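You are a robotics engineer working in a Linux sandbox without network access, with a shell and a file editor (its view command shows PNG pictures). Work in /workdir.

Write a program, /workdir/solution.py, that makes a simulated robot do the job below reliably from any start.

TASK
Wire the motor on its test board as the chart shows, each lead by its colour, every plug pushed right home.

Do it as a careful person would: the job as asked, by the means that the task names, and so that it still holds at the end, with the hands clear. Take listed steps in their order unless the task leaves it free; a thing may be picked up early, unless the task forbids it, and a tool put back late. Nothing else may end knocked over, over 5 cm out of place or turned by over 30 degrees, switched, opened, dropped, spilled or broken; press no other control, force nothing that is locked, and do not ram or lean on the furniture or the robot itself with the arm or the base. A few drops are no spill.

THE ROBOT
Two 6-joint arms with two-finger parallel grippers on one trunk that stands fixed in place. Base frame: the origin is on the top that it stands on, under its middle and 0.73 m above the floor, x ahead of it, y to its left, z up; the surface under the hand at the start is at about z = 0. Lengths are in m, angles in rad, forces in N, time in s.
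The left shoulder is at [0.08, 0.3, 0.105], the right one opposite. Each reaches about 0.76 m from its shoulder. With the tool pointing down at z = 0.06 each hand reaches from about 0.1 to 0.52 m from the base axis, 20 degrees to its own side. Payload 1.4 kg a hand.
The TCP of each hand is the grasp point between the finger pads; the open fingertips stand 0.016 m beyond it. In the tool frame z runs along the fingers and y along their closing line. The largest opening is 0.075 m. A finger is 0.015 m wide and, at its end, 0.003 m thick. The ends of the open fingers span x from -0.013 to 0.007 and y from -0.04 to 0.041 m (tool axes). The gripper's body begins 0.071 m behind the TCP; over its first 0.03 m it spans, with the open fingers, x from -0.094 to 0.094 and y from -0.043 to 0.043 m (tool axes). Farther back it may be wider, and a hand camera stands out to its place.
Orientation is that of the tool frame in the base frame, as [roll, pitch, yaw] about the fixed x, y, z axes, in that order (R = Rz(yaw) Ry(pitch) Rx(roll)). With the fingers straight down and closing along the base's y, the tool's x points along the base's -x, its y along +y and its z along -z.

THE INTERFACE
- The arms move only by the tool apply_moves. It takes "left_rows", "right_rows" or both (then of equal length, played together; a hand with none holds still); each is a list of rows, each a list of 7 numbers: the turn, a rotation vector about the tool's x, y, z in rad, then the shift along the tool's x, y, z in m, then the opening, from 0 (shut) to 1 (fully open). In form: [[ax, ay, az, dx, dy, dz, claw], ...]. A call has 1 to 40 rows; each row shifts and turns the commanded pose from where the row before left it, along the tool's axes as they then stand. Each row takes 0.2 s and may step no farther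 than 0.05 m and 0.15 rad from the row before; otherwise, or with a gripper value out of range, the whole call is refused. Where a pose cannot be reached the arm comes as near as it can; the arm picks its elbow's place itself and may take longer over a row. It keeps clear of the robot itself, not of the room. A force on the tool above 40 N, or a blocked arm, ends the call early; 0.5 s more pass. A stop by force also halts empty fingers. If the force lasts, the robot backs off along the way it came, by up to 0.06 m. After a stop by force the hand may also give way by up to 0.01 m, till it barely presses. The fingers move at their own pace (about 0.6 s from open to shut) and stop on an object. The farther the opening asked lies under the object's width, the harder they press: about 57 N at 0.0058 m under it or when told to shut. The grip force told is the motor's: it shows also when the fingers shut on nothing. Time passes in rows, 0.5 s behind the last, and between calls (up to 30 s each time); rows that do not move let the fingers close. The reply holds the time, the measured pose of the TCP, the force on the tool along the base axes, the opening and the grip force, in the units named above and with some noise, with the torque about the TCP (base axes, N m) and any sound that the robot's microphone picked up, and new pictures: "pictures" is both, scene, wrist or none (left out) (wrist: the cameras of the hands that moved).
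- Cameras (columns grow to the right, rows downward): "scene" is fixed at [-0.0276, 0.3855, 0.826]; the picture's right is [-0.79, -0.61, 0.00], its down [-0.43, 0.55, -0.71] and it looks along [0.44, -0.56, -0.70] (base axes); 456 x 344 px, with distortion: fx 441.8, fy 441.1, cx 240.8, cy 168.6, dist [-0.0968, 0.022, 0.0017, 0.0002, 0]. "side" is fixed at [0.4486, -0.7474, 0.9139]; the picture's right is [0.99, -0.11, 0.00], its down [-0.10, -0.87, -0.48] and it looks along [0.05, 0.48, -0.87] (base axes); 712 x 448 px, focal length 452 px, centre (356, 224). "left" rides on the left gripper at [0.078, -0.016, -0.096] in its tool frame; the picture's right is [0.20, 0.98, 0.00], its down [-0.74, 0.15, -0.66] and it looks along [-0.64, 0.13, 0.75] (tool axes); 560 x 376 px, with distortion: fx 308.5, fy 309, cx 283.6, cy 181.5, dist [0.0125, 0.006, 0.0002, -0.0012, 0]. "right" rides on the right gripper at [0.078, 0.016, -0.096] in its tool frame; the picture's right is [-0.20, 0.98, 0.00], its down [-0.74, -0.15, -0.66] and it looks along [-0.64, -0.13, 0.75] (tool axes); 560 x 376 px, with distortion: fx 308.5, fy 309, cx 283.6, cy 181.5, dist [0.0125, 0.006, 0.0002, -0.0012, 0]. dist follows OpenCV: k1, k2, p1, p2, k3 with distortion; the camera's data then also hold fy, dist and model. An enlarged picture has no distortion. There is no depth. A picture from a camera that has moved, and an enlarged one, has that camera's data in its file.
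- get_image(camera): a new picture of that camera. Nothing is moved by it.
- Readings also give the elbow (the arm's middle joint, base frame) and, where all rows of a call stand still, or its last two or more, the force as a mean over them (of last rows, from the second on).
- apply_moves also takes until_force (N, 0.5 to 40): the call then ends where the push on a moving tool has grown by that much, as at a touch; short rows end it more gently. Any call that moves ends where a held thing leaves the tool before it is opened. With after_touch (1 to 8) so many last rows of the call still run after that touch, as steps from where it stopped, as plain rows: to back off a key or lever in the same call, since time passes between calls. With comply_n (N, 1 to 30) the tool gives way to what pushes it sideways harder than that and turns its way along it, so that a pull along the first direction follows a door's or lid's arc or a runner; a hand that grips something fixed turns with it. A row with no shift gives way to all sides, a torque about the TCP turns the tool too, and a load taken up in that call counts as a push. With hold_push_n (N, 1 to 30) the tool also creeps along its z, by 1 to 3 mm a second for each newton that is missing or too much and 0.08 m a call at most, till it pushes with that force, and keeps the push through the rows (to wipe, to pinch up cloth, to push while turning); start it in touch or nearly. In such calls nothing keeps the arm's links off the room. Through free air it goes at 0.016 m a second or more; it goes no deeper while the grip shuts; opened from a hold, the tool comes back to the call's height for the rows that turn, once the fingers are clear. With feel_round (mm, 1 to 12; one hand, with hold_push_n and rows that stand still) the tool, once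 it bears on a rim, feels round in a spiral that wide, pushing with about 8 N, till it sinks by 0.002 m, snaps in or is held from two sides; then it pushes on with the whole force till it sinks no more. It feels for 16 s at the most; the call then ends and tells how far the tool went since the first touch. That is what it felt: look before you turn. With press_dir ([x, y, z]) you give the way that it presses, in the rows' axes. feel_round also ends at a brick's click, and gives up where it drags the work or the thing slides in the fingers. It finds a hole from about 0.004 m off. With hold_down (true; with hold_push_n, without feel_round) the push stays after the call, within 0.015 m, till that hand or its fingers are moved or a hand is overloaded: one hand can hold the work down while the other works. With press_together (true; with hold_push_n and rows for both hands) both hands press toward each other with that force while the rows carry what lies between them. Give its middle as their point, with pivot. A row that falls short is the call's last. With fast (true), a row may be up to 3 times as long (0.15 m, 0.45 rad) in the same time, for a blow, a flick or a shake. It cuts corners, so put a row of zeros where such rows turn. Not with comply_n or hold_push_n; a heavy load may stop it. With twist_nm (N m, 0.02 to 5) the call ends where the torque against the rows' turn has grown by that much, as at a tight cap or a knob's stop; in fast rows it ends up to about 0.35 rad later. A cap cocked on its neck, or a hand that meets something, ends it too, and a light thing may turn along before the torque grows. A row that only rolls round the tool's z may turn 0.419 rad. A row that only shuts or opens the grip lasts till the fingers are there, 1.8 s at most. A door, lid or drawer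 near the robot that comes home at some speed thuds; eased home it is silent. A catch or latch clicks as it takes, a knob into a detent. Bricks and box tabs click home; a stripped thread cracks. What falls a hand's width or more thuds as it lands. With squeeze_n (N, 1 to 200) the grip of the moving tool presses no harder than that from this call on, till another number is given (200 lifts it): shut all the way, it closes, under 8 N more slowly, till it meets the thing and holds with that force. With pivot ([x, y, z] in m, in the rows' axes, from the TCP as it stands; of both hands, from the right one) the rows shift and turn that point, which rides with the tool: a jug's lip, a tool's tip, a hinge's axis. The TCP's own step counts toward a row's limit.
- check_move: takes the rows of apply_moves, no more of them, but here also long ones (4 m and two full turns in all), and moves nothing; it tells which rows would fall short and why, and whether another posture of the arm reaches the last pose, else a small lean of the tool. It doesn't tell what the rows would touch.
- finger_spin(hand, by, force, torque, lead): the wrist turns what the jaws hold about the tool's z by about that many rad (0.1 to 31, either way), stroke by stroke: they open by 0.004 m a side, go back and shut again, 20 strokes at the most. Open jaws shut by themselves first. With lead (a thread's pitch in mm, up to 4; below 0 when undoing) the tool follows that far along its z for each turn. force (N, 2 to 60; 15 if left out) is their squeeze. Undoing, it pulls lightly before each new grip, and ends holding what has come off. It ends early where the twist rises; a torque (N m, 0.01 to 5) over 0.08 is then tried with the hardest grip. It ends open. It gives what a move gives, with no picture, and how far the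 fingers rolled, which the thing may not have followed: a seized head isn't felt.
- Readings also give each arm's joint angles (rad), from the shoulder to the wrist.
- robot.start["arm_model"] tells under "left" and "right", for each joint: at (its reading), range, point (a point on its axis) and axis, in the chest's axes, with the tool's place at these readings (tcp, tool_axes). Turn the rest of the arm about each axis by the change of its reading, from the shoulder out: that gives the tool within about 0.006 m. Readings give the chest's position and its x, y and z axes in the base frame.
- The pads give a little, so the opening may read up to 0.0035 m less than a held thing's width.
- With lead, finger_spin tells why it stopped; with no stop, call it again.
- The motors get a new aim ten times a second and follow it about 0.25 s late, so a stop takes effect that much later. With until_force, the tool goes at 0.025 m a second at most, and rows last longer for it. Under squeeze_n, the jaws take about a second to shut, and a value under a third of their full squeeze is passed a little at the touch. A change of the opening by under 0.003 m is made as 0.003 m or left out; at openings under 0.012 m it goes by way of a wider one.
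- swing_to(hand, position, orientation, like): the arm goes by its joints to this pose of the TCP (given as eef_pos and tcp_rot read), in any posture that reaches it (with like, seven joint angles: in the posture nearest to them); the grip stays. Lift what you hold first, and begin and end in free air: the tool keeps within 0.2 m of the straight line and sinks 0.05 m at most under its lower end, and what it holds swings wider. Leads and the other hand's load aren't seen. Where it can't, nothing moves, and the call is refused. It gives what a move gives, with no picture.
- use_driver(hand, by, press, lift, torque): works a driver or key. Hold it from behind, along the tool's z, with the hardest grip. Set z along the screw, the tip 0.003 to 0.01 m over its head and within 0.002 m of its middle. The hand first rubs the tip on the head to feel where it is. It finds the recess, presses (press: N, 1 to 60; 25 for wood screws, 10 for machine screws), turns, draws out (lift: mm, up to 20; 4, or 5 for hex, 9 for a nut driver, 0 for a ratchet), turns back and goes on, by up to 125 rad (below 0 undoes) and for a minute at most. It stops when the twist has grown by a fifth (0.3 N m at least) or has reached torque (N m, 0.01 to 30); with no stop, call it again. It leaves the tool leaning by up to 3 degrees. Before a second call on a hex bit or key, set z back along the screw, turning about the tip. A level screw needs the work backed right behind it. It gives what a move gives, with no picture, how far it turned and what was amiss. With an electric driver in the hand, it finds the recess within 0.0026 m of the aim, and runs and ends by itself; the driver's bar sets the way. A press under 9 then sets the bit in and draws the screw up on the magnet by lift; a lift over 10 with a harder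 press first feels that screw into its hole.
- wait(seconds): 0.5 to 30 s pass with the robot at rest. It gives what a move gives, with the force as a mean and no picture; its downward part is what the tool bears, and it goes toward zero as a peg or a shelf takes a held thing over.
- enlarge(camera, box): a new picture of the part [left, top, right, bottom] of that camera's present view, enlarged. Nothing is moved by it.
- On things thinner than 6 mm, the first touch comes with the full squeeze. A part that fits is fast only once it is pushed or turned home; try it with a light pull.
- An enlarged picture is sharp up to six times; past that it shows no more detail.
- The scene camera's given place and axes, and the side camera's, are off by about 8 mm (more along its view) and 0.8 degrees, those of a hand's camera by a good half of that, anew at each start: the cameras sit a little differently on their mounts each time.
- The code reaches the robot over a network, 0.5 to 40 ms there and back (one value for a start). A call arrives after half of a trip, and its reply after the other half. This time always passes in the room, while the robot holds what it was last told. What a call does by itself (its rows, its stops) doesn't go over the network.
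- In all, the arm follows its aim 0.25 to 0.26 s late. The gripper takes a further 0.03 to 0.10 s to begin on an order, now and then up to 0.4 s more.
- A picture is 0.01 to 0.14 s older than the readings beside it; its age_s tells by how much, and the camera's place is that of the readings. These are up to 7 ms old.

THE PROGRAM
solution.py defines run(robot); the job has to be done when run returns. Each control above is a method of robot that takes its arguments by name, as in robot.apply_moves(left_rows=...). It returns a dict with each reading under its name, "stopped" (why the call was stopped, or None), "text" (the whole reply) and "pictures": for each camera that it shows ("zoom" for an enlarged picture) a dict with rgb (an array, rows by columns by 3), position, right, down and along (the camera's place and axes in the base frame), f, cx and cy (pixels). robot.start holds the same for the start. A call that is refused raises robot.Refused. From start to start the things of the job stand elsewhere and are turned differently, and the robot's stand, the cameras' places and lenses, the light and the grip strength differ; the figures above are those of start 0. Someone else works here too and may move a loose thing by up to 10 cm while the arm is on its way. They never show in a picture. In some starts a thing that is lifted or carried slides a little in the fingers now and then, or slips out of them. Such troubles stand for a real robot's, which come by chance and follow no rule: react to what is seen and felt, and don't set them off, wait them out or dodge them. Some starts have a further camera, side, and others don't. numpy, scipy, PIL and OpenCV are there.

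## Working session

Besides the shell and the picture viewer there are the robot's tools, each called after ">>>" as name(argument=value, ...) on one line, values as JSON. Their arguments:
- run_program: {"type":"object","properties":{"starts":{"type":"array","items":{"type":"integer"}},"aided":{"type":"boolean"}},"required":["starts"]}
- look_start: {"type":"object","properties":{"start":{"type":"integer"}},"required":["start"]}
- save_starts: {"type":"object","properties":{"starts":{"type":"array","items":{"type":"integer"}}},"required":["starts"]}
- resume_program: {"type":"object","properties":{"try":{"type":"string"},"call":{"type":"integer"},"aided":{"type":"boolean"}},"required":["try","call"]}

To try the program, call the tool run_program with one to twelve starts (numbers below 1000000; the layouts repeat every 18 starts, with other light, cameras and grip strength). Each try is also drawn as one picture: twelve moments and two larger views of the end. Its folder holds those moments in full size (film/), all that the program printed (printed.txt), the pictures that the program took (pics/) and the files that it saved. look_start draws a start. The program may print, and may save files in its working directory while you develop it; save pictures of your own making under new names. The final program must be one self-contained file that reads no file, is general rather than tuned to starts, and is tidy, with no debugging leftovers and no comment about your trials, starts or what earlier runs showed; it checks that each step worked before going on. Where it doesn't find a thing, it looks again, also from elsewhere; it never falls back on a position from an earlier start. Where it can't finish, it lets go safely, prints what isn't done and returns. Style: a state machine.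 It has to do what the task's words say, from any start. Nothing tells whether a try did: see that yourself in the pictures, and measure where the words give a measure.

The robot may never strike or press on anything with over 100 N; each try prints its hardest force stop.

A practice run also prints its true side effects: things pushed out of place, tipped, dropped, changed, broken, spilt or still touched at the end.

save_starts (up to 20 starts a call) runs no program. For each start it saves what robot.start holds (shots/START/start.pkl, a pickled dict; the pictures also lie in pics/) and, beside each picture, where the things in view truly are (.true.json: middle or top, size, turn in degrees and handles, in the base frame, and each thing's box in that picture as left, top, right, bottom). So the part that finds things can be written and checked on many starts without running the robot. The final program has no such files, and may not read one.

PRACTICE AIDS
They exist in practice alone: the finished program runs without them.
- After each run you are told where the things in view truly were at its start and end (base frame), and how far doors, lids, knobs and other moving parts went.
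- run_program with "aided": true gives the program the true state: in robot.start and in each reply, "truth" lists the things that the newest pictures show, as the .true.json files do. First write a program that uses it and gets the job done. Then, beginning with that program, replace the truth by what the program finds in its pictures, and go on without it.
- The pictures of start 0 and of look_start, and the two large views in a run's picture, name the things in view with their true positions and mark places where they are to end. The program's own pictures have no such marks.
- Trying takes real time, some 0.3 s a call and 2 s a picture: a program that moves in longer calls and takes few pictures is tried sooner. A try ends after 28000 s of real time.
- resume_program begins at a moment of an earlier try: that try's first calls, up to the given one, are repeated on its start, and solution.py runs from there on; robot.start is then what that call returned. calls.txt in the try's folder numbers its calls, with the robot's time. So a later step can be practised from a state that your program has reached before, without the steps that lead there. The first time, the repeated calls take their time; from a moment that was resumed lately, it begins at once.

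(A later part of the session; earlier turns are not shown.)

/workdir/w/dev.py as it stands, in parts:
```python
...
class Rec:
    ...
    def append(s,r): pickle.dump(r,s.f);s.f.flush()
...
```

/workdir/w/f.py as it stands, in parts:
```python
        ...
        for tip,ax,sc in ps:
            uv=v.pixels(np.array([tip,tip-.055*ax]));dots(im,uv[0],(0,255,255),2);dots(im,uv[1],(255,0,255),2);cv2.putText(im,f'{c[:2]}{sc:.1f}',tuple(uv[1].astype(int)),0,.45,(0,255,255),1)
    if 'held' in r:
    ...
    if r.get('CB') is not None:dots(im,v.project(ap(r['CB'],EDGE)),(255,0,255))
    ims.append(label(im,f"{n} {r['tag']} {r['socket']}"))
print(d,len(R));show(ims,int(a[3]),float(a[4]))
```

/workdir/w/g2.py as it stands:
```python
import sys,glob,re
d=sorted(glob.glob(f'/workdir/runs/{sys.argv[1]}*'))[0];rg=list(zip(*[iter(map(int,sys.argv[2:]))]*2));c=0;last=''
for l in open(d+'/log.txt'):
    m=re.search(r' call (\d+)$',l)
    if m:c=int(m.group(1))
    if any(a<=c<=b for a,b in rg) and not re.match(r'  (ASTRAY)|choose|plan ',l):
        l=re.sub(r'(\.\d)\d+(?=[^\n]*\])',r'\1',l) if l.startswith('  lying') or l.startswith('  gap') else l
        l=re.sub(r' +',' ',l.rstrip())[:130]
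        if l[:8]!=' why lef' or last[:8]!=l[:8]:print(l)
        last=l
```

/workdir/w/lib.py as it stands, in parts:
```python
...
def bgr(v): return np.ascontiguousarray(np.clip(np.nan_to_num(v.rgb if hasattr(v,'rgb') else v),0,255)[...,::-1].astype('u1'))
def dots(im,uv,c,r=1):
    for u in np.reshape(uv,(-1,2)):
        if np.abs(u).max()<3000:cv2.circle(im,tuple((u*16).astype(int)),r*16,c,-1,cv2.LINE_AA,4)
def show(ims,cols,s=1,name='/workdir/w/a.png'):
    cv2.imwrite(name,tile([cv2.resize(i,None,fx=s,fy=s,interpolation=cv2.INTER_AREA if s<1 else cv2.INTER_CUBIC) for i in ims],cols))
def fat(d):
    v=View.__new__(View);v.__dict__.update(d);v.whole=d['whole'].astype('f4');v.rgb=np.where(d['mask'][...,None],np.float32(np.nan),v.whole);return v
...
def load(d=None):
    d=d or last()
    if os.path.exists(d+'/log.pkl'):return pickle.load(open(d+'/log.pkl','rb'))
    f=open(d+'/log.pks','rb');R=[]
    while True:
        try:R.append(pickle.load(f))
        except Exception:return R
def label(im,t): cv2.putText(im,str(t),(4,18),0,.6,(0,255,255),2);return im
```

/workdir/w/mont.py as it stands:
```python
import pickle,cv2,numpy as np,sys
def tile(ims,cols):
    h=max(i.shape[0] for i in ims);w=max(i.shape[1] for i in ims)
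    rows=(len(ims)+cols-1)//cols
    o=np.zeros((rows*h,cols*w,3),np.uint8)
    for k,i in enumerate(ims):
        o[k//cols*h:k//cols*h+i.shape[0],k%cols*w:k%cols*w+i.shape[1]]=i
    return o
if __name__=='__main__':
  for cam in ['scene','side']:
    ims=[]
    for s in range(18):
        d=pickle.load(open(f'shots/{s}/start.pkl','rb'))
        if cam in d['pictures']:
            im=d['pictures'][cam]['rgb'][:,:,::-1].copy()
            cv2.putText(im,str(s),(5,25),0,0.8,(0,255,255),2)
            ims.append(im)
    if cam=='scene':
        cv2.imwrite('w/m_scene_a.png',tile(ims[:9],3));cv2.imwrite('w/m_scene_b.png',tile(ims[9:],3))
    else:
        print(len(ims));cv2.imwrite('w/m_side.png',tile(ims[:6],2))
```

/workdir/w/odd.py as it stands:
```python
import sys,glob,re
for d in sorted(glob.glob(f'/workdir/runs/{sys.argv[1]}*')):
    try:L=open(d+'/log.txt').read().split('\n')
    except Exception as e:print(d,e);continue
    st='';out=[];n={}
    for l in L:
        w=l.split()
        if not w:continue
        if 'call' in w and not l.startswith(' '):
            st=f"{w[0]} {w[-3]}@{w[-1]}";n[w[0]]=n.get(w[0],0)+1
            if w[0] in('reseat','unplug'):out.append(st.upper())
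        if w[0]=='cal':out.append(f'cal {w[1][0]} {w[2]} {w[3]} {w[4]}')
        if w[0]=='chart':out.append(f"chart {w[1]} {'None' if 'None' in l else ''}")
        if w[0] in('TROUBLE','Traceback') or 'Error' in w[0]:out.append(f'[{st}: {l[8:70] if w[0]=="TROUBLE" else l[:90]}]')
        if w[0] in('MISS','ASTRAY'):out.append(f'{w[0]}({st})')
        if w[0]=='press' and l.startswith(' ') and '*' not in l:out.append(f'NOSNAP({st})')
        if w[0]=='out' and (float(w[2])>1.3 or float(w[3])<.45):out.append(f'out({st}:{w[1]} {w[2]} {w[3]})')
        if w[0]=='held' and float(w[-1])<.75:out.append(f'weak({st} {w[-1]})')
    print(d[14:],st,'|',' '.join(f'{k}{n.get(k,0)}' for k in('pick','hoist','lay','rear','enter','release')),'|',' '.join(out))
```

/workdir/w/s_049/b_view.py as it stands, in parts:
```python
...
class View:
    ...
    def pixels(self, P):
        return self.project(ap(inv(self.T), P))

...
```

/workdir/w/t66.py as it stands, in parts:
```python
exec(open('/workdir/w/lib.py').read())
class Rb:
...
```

View /workdir/w/a.png

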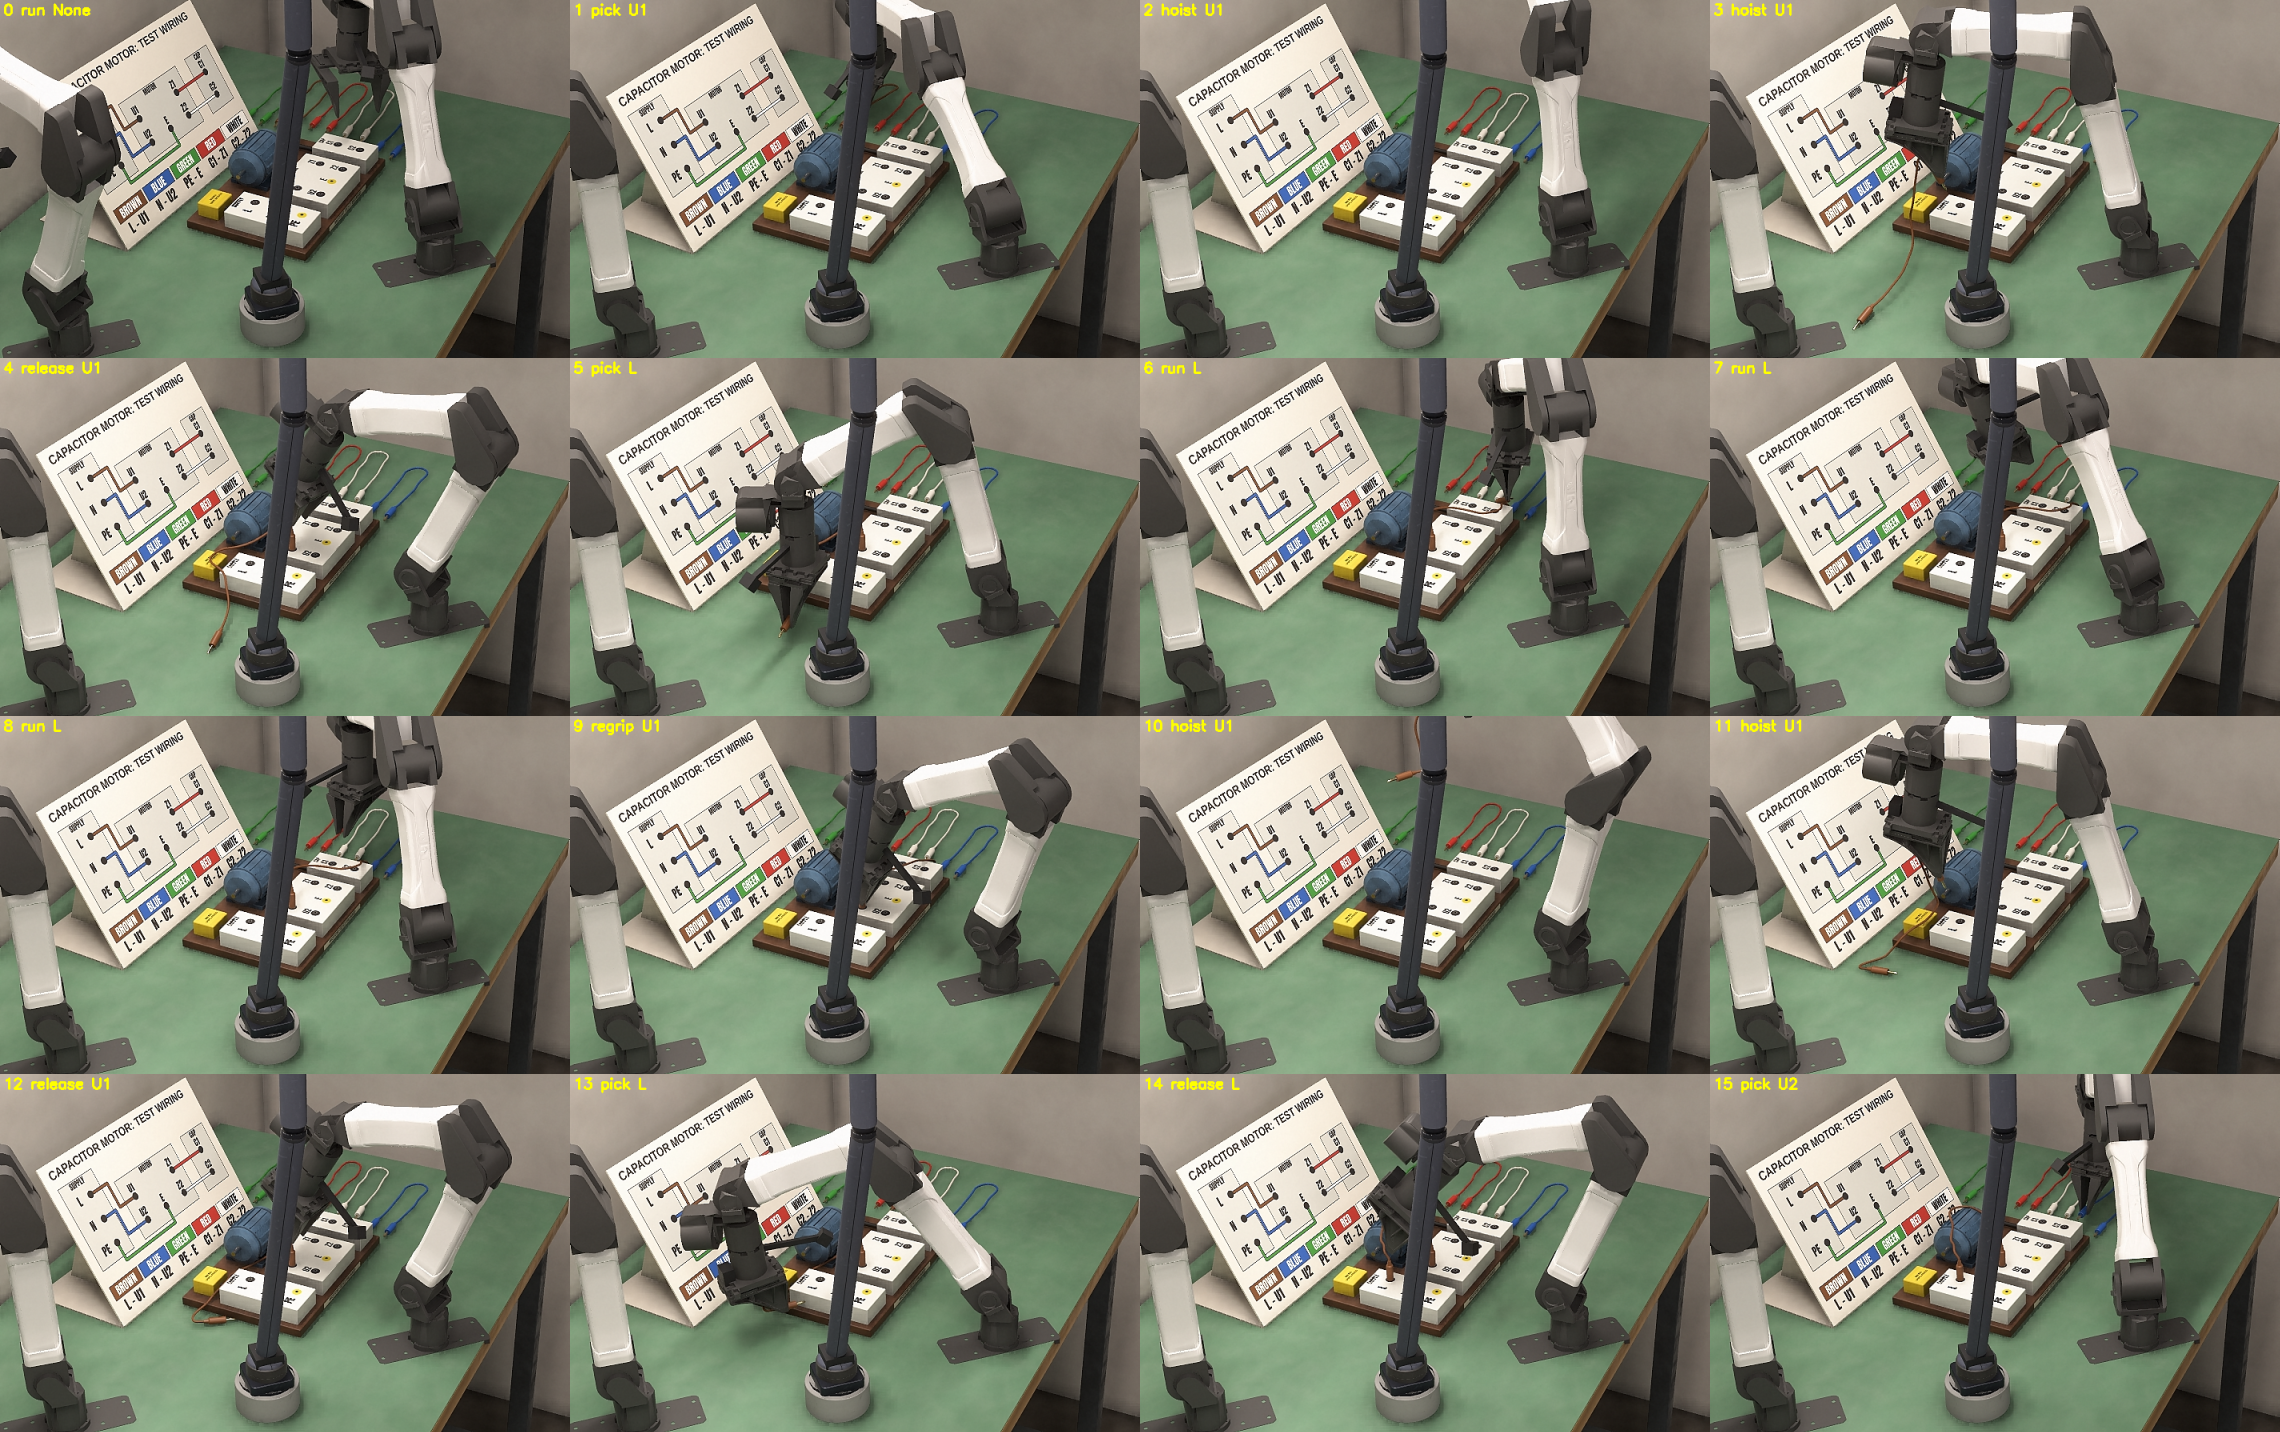

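>>> run_program(starts=[64,71,47,54,40,89,82,65])

```text
start 64: the program ran to its end; ended at 1740 s after 1590 calls; force stops 0; side effects: none; picture: runs/053_start64/film.png
truly, at the start (base frame, m): brown lead middle [0.428, -0.277, 0.002]; brown plug middle [0.394, -0.168, 0.006], turned 14.0 degrees; brown plug middle [0.43, -0.163, 0.006], turned 10.0 degrees; blue lead middle [0.139, -0.177, 0.002]; blue plug middle [0.124, -0.063, 0.006], turned 1.0 degrees; blue plug middle [0.16, -0.064, 0.006], turned 1.0 degrees; green lead middle [0.502, -0.275, 0.002]; green plug middle [0.495, -0.16, 0.006], turned 0.0 degrees; green plug middle [0.531, -0.164, 0.006], turned -4.0 degrees; red lead middle [0.33, -0.227, 0.002]; red plug middle [0.314, -0.114, 0.006], turned 71.0 degrees; red plug middle [0.35, -0.114, 0.006], turned 174.0 degrees; white lead middle [0.226, -0.206, 0.002]; white plug middle [0.224, -0.091, 0.006], turned -2.0 degrees; white plug middle [0.26, -0.096, 0.006], turned -6.0 degrees; motor test board middle [0.273, 0.171, 0.048], turned -83.0 degrees
truly, at the end (base frame, m): brown lead middle [0.297, 0.191, 0.102]; brown plug middle [0.234, 0.204, 0.061], turned -167.0 degrees; brown plug middle [0.27, 0.279, 0.061], turned 174.0 degrees; blue lead middle [0.261, 0.253, 0.097]; blue plug middle [0.226, 0.274, 0.061], turned 112.0 degrees; blue plug middle [0.19, 0.198, 0.061], turned -173.0 degrees; green lead middle [0.169, 0.212, 0.082]; green plug middle [0.195, 0.154, 0.061], turned 163.0 degrees; green plug middle [0.181, 0.269, 0.061], turned -160.0 degrees; red lead middle [0.298, 0.092, 0.081]; red plug middle [0.254, 0.042, 0.061], turned 166.0 degrees; red plug middle [0.245, 0.115, 0.061],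 turned 64.0 degrees; white lead middle [0.194, 0.064, 0.077]; white plug middle [0.2, 0.11, 0.061], turned -111.0 degrees; white plug middle [0.209, 0.036, 0.061], turned 123.0 degrees; motor test board middle [0.273, 0.171, 0.048], turned -83.0 degrees

start 71: the program ran to its end; ended at 1496 s after 1455 calls; force stops 0; side effects: none; picture: runs/053_start71/film.png
truly, at the start (base frame, m): brown lead middle [0.392, -0.247, 0.004]; brown plug middle [0.398, -0.132, 0.006], turned -9.0 degrees; brown plug middle [0.433, -0.141, 0.006], turned -11.0 degrees; blue lead middle [0.135, -0.175, 0.002]; blue plug middle [0.126, -0.061, 0.006], turned -2.0 degrees; blue plug middle [0.162, -0.064, 0.006], turned -2.0 degrees; green lead middle [0.46, -0.228, 0.002]; green plug middle [0.472, -0.113, 0.006], turned 160.0 degrees; green plug middle [0.506, -0.124, 0.006], turned -9.0 degrees; red lead middle [0.388, -0.175, 0.002]; red plug middle [0.374, -0.067, 0.006], turned 171.0 degrees; red plug middle [0.409, -0.058, 0.006], turned 17.0 degrees; white lead middle [0.221, -0.197, 0.002]; white plug middle [0.22, -0.082, 0.006], turned -3.0 degrees; white plug middle [0.256, -0.088, 0.006], turned -7.0 degrees; wiring chart middle [0.549, 0.158, 0.133], turned -85.0 degrees
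truly, at the end (base frame, m): brown lead middle [0.297, 0.208, 0.095]; brown plug middle [0.215, 0.201, 0.061], turned 175.0 degrees; brown plug middle [0.252, 0.277, 0.061], turned -168.0 degrees; blue lead middle [0.23, 0.181, 0.101]; blue plug middle [0.17, 0.196, 0.061], turned 77.0 degrees; blue plug middle [0.207, 0.272, 0.061], turned 144.0 degrees; green lead middle [0.208, 0.242, 0.089]; green plug middle [0.175, 0.152, 0.061], turned 167.0 degrees; green plug middle [0.162, 0.267, 0.061], turned -6.0 degrees; red lead middle [0.275, 0.09, 0.078]; red plug middle [0.233, 0.039, 0.061], turned 139.0 degrees; red plug middle [0.225, 0.113, 0.061], turned 97.0 degrees; white lead middle [0.24, 0.07, 0.085]; white plug middle [0.188, 0.034, 0.061], turned 113.0 degrees; white plug middle [0.18, 0.108, 0.061], turned 56.0 degrees; motor test board middle [0.254, 0.168, 0.048], turned -84.0 degrees

start 47: the program ran to its end; ended at 1469 s after 1378 calls; force stops 0; side effects: none; picture: runs/053_start47/film.png
truly, at the start (base frame, m): brown lead middle [0.416, -0.27, 0.002]; brown plug middle [0.389, -0.158, 0.006], turned 10.0 degrees; brown plug middle [0.425, -0.156, 0.006], turned 6.0 degrees; blue lead middle [0.233, -0.16, 0.002]; blue plug middle [0.213, -0.048, 0.006], turned 5.0 degrees; blue plug middle [0.248, -0.045, 0.006], turned 5.0 degrees; green lead middle [0.564, -0.196, 0.002]; green plug middle [0.507, -0.096, 0.006], turned 26.0 degrees; green plug middle [0.541, -0.084, 0.006], turned 22.0 degrees; red lead middle [0.344, -0.164, 0.004]; red plug middle [0.375, -0.052, 0.006], turned -29.0 degrees; red plug middle [0.407, -0.07, 0.006], turned -30.0 degrees; white lead middle [0.32, -0.272, 0.002]; white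 plug middle [0.261, -0.174, 0.006], turned 26.0 degrees; white plug middle [0.294, -0.16, 0.006], turned 23.0 degrees; wiring chart middle [0.526, 0.219, 0.133], turned -93.0 degrees
truly, at the end (base frame, m): brown lead middle [0.3, 0.203, 0.101]; brown plug middle [0.264, 0.285, 0.061], turned -48.0 degrees; brown plug middle [0.227, 0.21, 0.061], turned -150.0 degrees; blue lead middle [0.267, 0.219, 0.104]; blue plug middle [0.182, 0.206, 0.061], turned -138.0 degrees; blue plug middle [0.22, 0.281, 0.061], turned -130.0 degrees; green lead middle [0.153, 0.249, 0.074]; green plug middle [0.187, 0.161, 0.061], turned 172.0 degrees; green plug middle [0.175, 0.276, 0.061], turned 0.0 degrees; red lead middle [0.288, 0.096, 0.072]; red plug middle [0.244, 0.048, 0.061], turned 134.0 degrees; red plug middle [0.236, 0.122, 0.061], turned 95.0 degrees; white lead middle [0.249, 0.081, 0.088]; white plug middle [0.199, 0.043, 0.061], turned 114.0 degrees; white plug middle [0.192, 0.117, 0.061], turned 52.0 degrees; motor test board middle [0.266, 0.177, 0.048], turned -84.0 degrees

start 54: the program ran to its end; ended at 1470 s after 1432 calls; force stops 0; side effects: none; picture: runs/053_start54/film.png
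truly, at the start (base frame, m): brown lead middle [0.694, -0.322, 0.002]; brown plug middle [0.597, -0.26, 0.006], turned 55.0 degrees; brown plug middle [0.621, -0.233, 0.006], turned 50.0 degrees; blue lead middle [0.467, -0.482, 0.002]; blue plug middle [0.357, -0.451, 0.006], turned 67.0 degrees; blue plug middle [0.372, -0.418, 0.006], turned 67.0 degrees; green lead middle [0.72, -0.214, 0.002]; green plug middle [0.657, -0.118, 0.006], turned 30.0 degrees; green plug middle [0.69, -0.103, 0.006], turned 26.0 degrees; red lead middle [0.623, -0.364, 0.002]; red plug middle [0.53, -0.297, 0.006], turned 117.0 degrees; red plug middle [0.555, -0.272, 0.006], turned -141.0 degrees; white lead middle [0.555, -0.437, 0.002]; white plug middle [0.476, -0.354, 0.006], turned 41.0 degrees; white plug middle [0.505, -0.334, 0.006], turned 37.0 degrees; motor test board middle [0.353, -0.159, 0.048], turned -47.0 degrees
truly, at the end (base frame, m): brown lead middle [0.358, -0.091, 0.092]; brown plug middle [0.302, -0.156, 0.061], turned -163.0 degrees; brown plug middle [0.286, -0.073, 0.061], turned -116.0 degrees; blue lead middle [0.31, -0.128, 0.08]; blue plug middle [0.27, -0.187, 0.061], turned -163.0 degrees; blue plug middle [0.254, -0.104, 0.061], turned 53.0 degrees; green lead middle [0.221, -0.169, 0.08]; green plug middle [0.3, -0.219, 0.061], turned -138.0 degrees; green plug middle [0.221, -0.135, 0.061], turned 3.0 degrees; red lead middle [0.424, -0.209, 0.07]; red plug middle [0.414, -0.274, 0.061], turned 172.0 degrees; red plug middle [0.363, -0.22, 0.061], turned 126.0 degrees; white lead middle [0.394, -0.247, 0.09]; white plug middle [0.381, -0.305, 0.061], turned 165.0 degrees; white plug middle [0.331, -0.252, 0.061], turned 103.0 degrees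; motor test board middle [0.353, -0.159, 0.048], turned -47.0 degrees

start 40: the program ran to its end; ended at 3660 s after 2232 calls; force stops 0; side effects: none; picture: runs/053_start40/film.png
truly, at the start (base frame, m): brown lead middle [0.416, -0.293, 0.004]; brown plug middle [0.368, -0.187, 0.006], turned 11.0 degrees; brown plug middle [0.429, -0.175, 0.006], turned 6.0 degrees; blue lead middle [0.18, -0.202, 0.002]; blue plug middle [0.13, -0.1, 0.006], turned 21.0 degrees; blue plug middle [0.149, -0.092, 0.006], turned 24.0 degrees; green lead middle [0.472, -0.211, 0.002]; green plug middle [0.464, -0.097, 0.006], turned 0.0 degrees; green plug middle [0.5, -0.1, 0.006], turned -3.0 degrees; red lead middle [0.383, -0.216, 0.002]; red plug middle [0.351, -0.103, 0.006], turned -177.0 degrees; red plug middle [0.387, -0.104, 0.006], turned 167.0 degrees; white lead middle [0.221, -0.187, 0.004]; white plug middle [0.242, -0.072, 0.006], turned -17.0 degrees; white plug middle [0.263, -0.084, 0.006], turned -11.0 degrees; wiring chart middle [0.528, 0.176, 0.133], turned -92.0 degrees
truly, at the end (base frame, m): brown lead middle [0.334, 0.194, 0.096]; brown plug middle [0.253, 0.203, 0.061], turned 165.0 degrees; brown plug middle [0.301, 0.271, 0.061], turned 174.0 degrees; blue lead middle [0.268, 0.18, 0.099]; blue plug middle [0.208, 0.206, 0.061], turned 82.0 degrees; blue plug middle [0.257, 0.274, 0.061], turned 124.0 degrees; green lead middle [0.264, 0.226, 0.099]; green plug middle [0.205, 0.161, 0.061], turned 161.0 degrees; green plug middle [0.212, 0.276, 0.061], turned -87.0 degrees; red lead middle [0.232, 0.067, 0.077]; red plug middle [0.248, 0.114, 0.061], turned -104.0 degrees; red plug middle [0.243, 0.04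, 0.061], turned 129.0 degrees; white lead middle [0.225, -0.19, 0.002]; white plug middle [0.252, -0.079, 0.006], turned -17.0 degrees; white plug middle [0.264, -0.084, 0.006], turned -13.0 degrees; motor test board middle [0.285, 0.164, 0.048], turned -93.0 degrees
Not done: the white lead is not plugged into Z2.
Not done: the white lead is not plugged into C2.

start 89: the program ran to its end; ended at 1431 s after 1353 calls; force stops 0; side effects: tb green lead is still touched; picture: runs/053_start89/film.png
truly, at the start (base frame, m): brown lead middle [0.392, -0.247, 0.004]; brown plug middle [0.398, -0.132, 0.006], turned -9.0 degrees; brown plug middle [0.433, -0.141, 0.006], turned -11.0 degrees; blue lead middle [0.135, -0.175, 0.002]; blue plug middle [0.126, -0.061, 0.006], turned -2.0 degrees; blue plug middle [0.162, -0.064, 0.006], turned -2.0 degrees; green lead middle [0.46, -0.228, 0.002]; green plug middle [0.472, -0.113, 0.006], turned 160.0 degrees; green plug middle [0.506, -0.124, 0.006], turned -9.0 degrees; red lead middle [0.388, -0.175, 0.002]; red plug middle [0.374, -0.067, 0.006], turned 171.0 degrees; red plug middle [0.409, -0.058, 0.006], turned 17.0 degrees; white lead middle [0.221, -0.197, 0.002]; white plug middle [0.22, -0.082, 0.006], turned -3.0 degrees; white plug middle [0.256, -0.088, 0.006], turned -7.0 degrees; wiring chart middle [0.549, 0.158, 0.133], turned -85.0 degrees
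truly, at the end (base frame, m): brown lead middle [0.292, 0.196, 0.099]; brown plug middle [0.215, 0.201, 0.061], turned 177.0 degrees; brown plug middle [0.252, 0.277, 0.061], turned -167.0 degrees; blue lead middle [0.231, 0.183, 0.1]; blue plug middle [0.17, 0.196, 0.061], turned 177.0 degrees; blue plug middle [0.207, 0.272, 0.061], turned 142.0 degrees; green lead middle [0.147, 0.235, 0.081]; green plug middle [0.175, 0.152, 0.061], turned -163.0 degrees; green plug middle [0.163, 0.267, 0.061], turned -2.0 degrees; red lead middle [0.276, 0.089, 0.074]; red plug middle [0.233, 0.039, 0.061], turned 139.0 degrees; red plug middle [0.225, 0.113, 0.061], turned 59.0 degrees; white lead middle [0.237, 0.073, 0.088]; white plug middle [0.188, 0.034, 0.061], turned 112.0 degrees; white plug middle [0.18, 0.108, 0.061], turned 79.0 degrees; motor test board middle [0.254, 0.168, 0.048], turned -84.0 degrees

start 82: the program ran to its end; ended at 2893 s after 2602 calls; force stops 0; side effects: tb green lead b is still touched; tb green lead is still touched; picture: runs/053_start82/film.png
truly, at the start (base frame, m): brown lead middle [0.428, -0.277, 0.002]; brown plug middle [0.394, -0.168, 0.006], turned 14.0 degrees; brown plug middle [0.43, -0.163, 0.006], turned 10.0 degrees; blue lead middle [0.139, -0.177, 0.002]; blue plug middle [0.124, -0.063, 0.006], turned 1.0 degrees; blue plug middle [0.16, -0.064, 0.006], turned 1.0 degrees; green lead middle [0.502, -0.275, 0.002]; green plug middle [0.495, -0.16, 0.006], turned 0.0 degrees; green plug middle [0.531, -0.164, 0.006], turned -4.0 degrees; red lead middle [0.33, -0.227, 0.002]; red plug middle [0.314, -0.114, 0.006], turned 71.0 degrees; red plug middle [0.35, -0.114, 0.006], turned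 174.0 degrees; white lead middle [0.226, -0.206, 0.002]; white plug middle [0.224, -0.091, 0.006], turned -2.0 degrees; white plug middle [0.26, -0.096, 0.006], turned -6.0 degrees; motor test board middle [0.273, 0.171, 0.048], turned -83.0 degrees
truly, at the end (base frame, m): brown lead middle [0.316, 0.214, 0.093]; brown plug middle [0.234, 0.204, 0.061], turned -154.0 degrees; brown plug middle [0.27, 0.279, 0.061], turned -124.0 degrees; blue lead middle [0.263, 0.251, 0.081]; blue plug middle [0.226, 0.274, 0.061], turned 102.0 degrees; blue plug middle [0.19, 0.198, 0.061], turned -168.0 degrees; green lead middle [0.183, 0.115, 0.11]; green plug middle [0.195, 0.154, 0.061], turned -170.0 degrees; green plug middle [0.139, 0.159, 0.055], turned -78.0 degrees; red lead middle [0.305, 0.081, 0.131]; red plug middle [0.254, 0.042, 0.061], turned 142.0 degrees; red plug middle [0.245, 0.115, 0.061], turned 93.0 degrees; white lead middle [0.185, 0.063, 0.069]; white plug middle [0.2, 0.11, 0.061], turned -74.0 degrees; white plug middle [0.209, 0.036, 0.061], turned 155.0 degrees; motor test board middle [0.273, 0.171, 0.048], turned -83.0 degrees

start 65: the program ran to its end; ended at 1580 s after 1436 calls; force stops 0; side effects: none; picture: runs/053_start65/film.png
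truly, at the start (base frame, m): brown lead middle [0.416, -0.27, 0.002]; brown plug middle [0.389, -0.158, 0.006], turned 10.0 degrees; brown plug middle [0.425, -0.156, 0.006], turned 6.0 degrees; blue lead middle [0.233, -0.16, 0.002]; blue plug middle [0.213, -0.048, 0.006], turned 5.0 degrees; blue plug middle [0.248, -0.045, 0.006], turned 5.0 degrees; green lead middle [0.564, -0.196, 0.002]; green plug middle [0.507, -0.096, 0.006], turned 26.0 degrees; green plug middle [0.541, -0.084, 0.006], turned 22.0 degrees; red lead middle [0.344, -0.164, 0.004]; red plug middle [0.375, -0.052, 0.006], turned -29.0 degrees; red plug middle [0.407, -0.07, 0.006], turned -30.0 degrees; white lead middle [0.32, -0.272, 0.002]; white plug middle [0.261, -0.174, 0.006], turned 26.0 degrees; white plug middle [0.294, -0.16, 0.006], turned 23.0 degrees; wiring chart middle [0.526, 0.219, 0.133], turned -93.0 degrees
truly, at the end (base frame, m): brown lead middle [0.294, 0.192, 0.097]; brown plug middle [0.227, 0.21, 0.061], turned 177.0 degrees; brown plug middle [0.264, 0.285, 0.061], turned 66.0 degrees; blue lead middle [0.258, 0.203, 0.102]; blue plug middle [0.182, 0.206, 0.061], turned -140.0 degrees; blue plug middle [0.22, 0.281, 0.061], turned 118.0 degrees; green lead middle [0.153, 0.249, 0.073]; green plug middle [0.187, 0.161, 0.061], turned 171.0 degrees; green plug middle [0.175, 0.276, 0.061], turned 3.0 degrees; red lead middle [0.299, 0.091, 0.081]; red plug middle [0.244, 0.048, 0.061], turned 131.0 degrees; red plug middle [0.236, 0.122, 0.061], turned 117.0 degrees; white lead middle [0.259, 0.069, 0.1]; white plug middle [0.191, 0.117, 0.061], turned 159.0 degrees; white plug middle [0.199, 0.043, 0.061], turned 114.0 degrees; motor test board middle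 [0.266, 0.177, 0.048], turned -84.0 degrees
```

```bash
cd /workdir; cp -r s w/s_053; python3 w/odd.py 053 | sed 's/a move was stopped: stopped in row//g' | cut -c1-1500
```

```text
053_start40 finish None@2227 | pick11 hoist4 lay1 rear12 enter8 release8 | cal l 8 0.75 True chart 0.81  [rear L@209:  4 (left hand): the held thi] [approach C2@1118: the plug is not where it was] [seek C2@1125: no loose white plug is seen] [approach C2@1219: the plug is not where it was] [approach C2@1270: the plug is not where it was] [approach C2@1321: the plug is not where it was] [seek C2@1326: no loose white plug is seen] [pick C2@1421: the grip missed the plug] [approach C2@1493: the plug is not where it was] [approach C2@1540: the plug is not where it was] [approach C2@1587: the plug is not where it was] [approach C2@1647: the plug is not where it was] [plan C2@1678: the white plug is out of reach] [approach C2@1730: the plug is not where it was] [seek C2@1735: no loose white plug is seen] [seek C2@1776: no loose white plug is seen] [seek C2@1820: no loose white plug is seen] [approach C2@1903: the plug is not where it was] [approach C2@1956: the plug is not where it was] [approach C2@2009: the plug is not where it was] [approach C2@2069: the plug is not where it was] [seek C2@2074: no loose white plug is seen] [seek C2@2124: no loose white plug is seen] [seek C2@2165: no loose white plug is seen] out(inspect C2@2209:U1 0.8 0.21)
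053_start47 finish None@1373 | pick14 hoist5 lay4 rear14 enter12 release11 | cal l 8 0.74 True chart 0.84  NOSNAP(press N@481) ASTRAY(press N@537) out(inspect None@1363:Z1 0.9 0.32)
053_start54 finish None@1426 | pick14 hoist5 lay1 rear12 enter13 release10 | cal r 9 1.21 True chart 0.76  [pick E@529: the grip missed the plug] [pick E@560: the grip missed the plug] [pick E@593: the grip missed the plug] [approach E@616: the plug is not where it was] MISS(enter C2@1169) weak(hover Z2@1278 0.74) NOSNAP(press Z2@1304) weak(enter Z2@1354 0.69) MISS(enter Z2@1354)
053_start64 finish None@1584 | pick17 hoist5 lay7 rear17 enter13 release12 | cal l 9 0.84 True chart 0.82  MISS(enter U2@395) weak(hover PE@887 0.55) [hover PE@887: the plug in the hand is not seen] weak(hover C2@965 0.67) weak(hover PE@1030 0.67)
053_start65 finish None@1431 | pick13 hoist5 lay3 rear14 enter12 release11 | cal l 8 0.77 True chart 0.83  NOSNAP(press L@340) out(inspect Z2@1408:L 0.9 0.39)
053_start71 finish None@1449 | pick14 hoist5 lay4 rear14 enter12 release11 | cal l 9 0.92 True chart 0.79  ASTRAY(press U2@383) ASTRAY(press U2@383) ASTRAY(press U2@383) NOSNAP(press U2@383) ASTRAY(press U2@441) ASTRAY(press U2@441) weak(hover PE@884 0.71) out(inspect None@1441:Z1 0.0 0.42)
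053_start82 rear PE@2567 | pick29 hoist8 lay10 rear25 enter15 release14 | cal l 8 0.91 True chart 0.79  weak(hover PE@839 0.56) [hover PE@839: the plug in the hand is not seen] weak(hover PE@987 0.53) [hover PE@987: the plug in the hand is not seen] ASTRAY(pick PE@1031) [pick PE@1031: the fingers do not get down to the plug] UNPLUG PE@1062 ASTRAY(pick Z2@1521) weak(enter Z2@1616 0.74) MISS(enter Z2@1616) [rear PE@1693:  7 (left hand): the held thi] [pick PE@1749: the grip missed the plug] [plan PE@1774: the green plug is out of reach] UNPLUG PE@1775 weak(rear PE@1912 0.61) weak(hover PE@1953 0.61) [hover PE@1953: the plug in the hand is not seen] ASTRAY(pick PE@1990) [pick PE@1990: the fingers do not get down to the plug] ASTRAY(rear PE@2042) ASTRAY(rear PE@2042) ASTRAY(rear PE@2042) [rear PE@2042: the hand is far from where it should be] [rear PE@2102: the plug is gone from the fingers] ASTRAY(rear PE@2157) ASTRAY(rear PE@2157) weak(rear PE@2198 0.6) [rear PE@2198: the plug is not held by its body] [rear PE@2272:  5 (left hand): the held thi] [rear PE@2332: the plug is gone from the fingers] ASTRAY(pick PE@2373) [pick PE@2373: the fingers do not get down to the plug] ASTRAY(pick PE@2395) ASTRAY(pick PE@2395) ASTRAY(pick PE@2395) ASTRAY(pick PE@2395) ASTRAY(pick PE@2395) ASTRAY(pick PE@2395) ASTRAY(pick PE@2395) ASTRAY(pick PE@2395) ASTRAY(pick PE@2395) ASTRAY(pick PE@2395) [pick PE@2395: the fingers do not get down to the plug] UNPLUG PE@2442 [rear PE@2567: the plug is gone 
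053_start89 finish None@1347 | pick14 hoist5 lay4 rear14 enter11 release11 | cal l 11 0.9 True chart 0.81 
```

View /workdir/runs/053_start89/film.png

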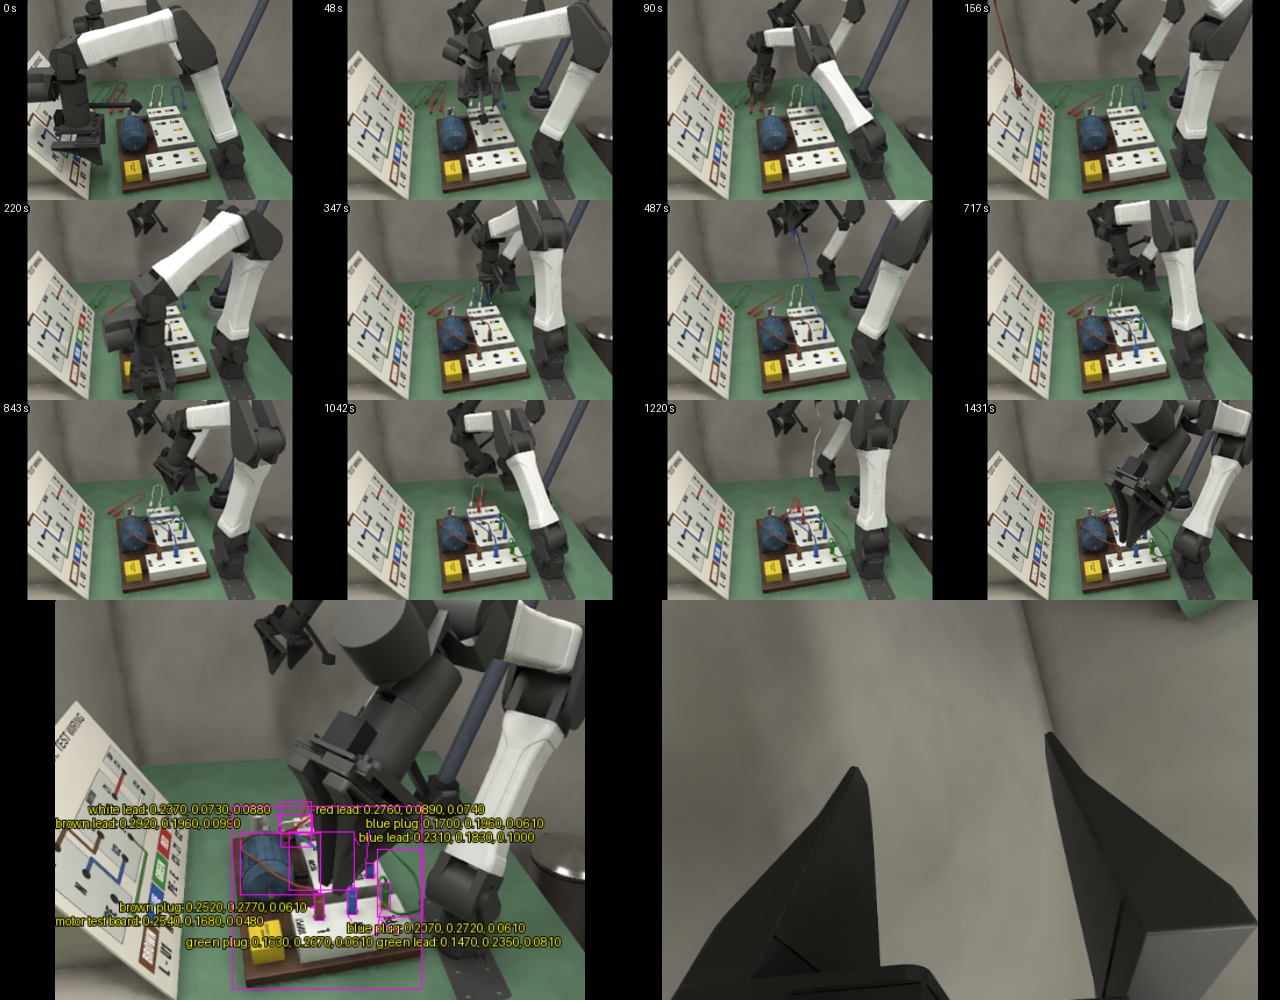

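```bash
cd /workdir; python3 w/g2.py 053_start40 1060 1290; cat > w/t67.py <<'E'
exec(open('/workdir/w/lib.py').read())
R=[r for r in load('/workdir/runs/053_start40') if r['tag'] in('seek','near','lying') and r['colour']=='white']
print(len(R));pickle.dump(R[:60],open('/workdir/w/white40.pkl','wb'))
ims=[]
for n,r in list(enumerate(R))[:20]:
    v=fat(r['v']);im=bgr(v.whole)
    for c,ps in r.get('loose',{}).items():
        for tip,ax,sc in ps:
            uv=v.pixels(np.array([tip,tip-.055*ax]));dots(im,uv[0],(0,255,255),2);dots(im,uv[1],(255,0,255),2);cv2.putText(im,f'{c[:2]}{sc:.1f}',tuple(uv[1].astype(int)),0,.45,(0,255,255),1)
    ims.append(label(im,f"{n} {r['tag']}"))
show(ims,5,.7)
E
python3 w/t67.py
```

```text
release red Z1 call 1062
 board [-0.4 -0.057 0.594] [-0.218 -0.084 0.066] 0 0 0 8 0 0 8 0 4 0
 out Z1 0.7 0.62
seek white C2 call 1070
 plan left [-0. -0.026 0.056] 134 1.22 1 [0. 0. 0.] 59
approach white C2 call 1118
 lying False [0. 0. 0.] 0 1.22 fit None
TROUBLE the plug is not where it was
seek white C2 call 1125
TROUBLE no loose white plug is seen
seek white C2 call 1174
 plan left [ 0.085 -0.046 0.053] 14 1.31 -1 [ 0. 5. -5.] 92
approach white C2 call 1219
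 lying False [0. 0. 0.] 0 1.31 fit None
 lying True [ -2.5 -51.6 2.7] 17 1.25 fit None
TROUBLE the plug is not where it was
seek white C2 call 1225
 plan left [-0.036 -0.018 0.056] 120 1.28 -1 [-12. 0. 0.] 97
approach white C2 call 1270
 lying False [0. 0. 0.] 0 1.28 fit None
 lying True [46.1 52.2 -0. ] -26 1.26 fit None
TROUBLE the plug is not where it was
seek white C2 call 1276
360
```

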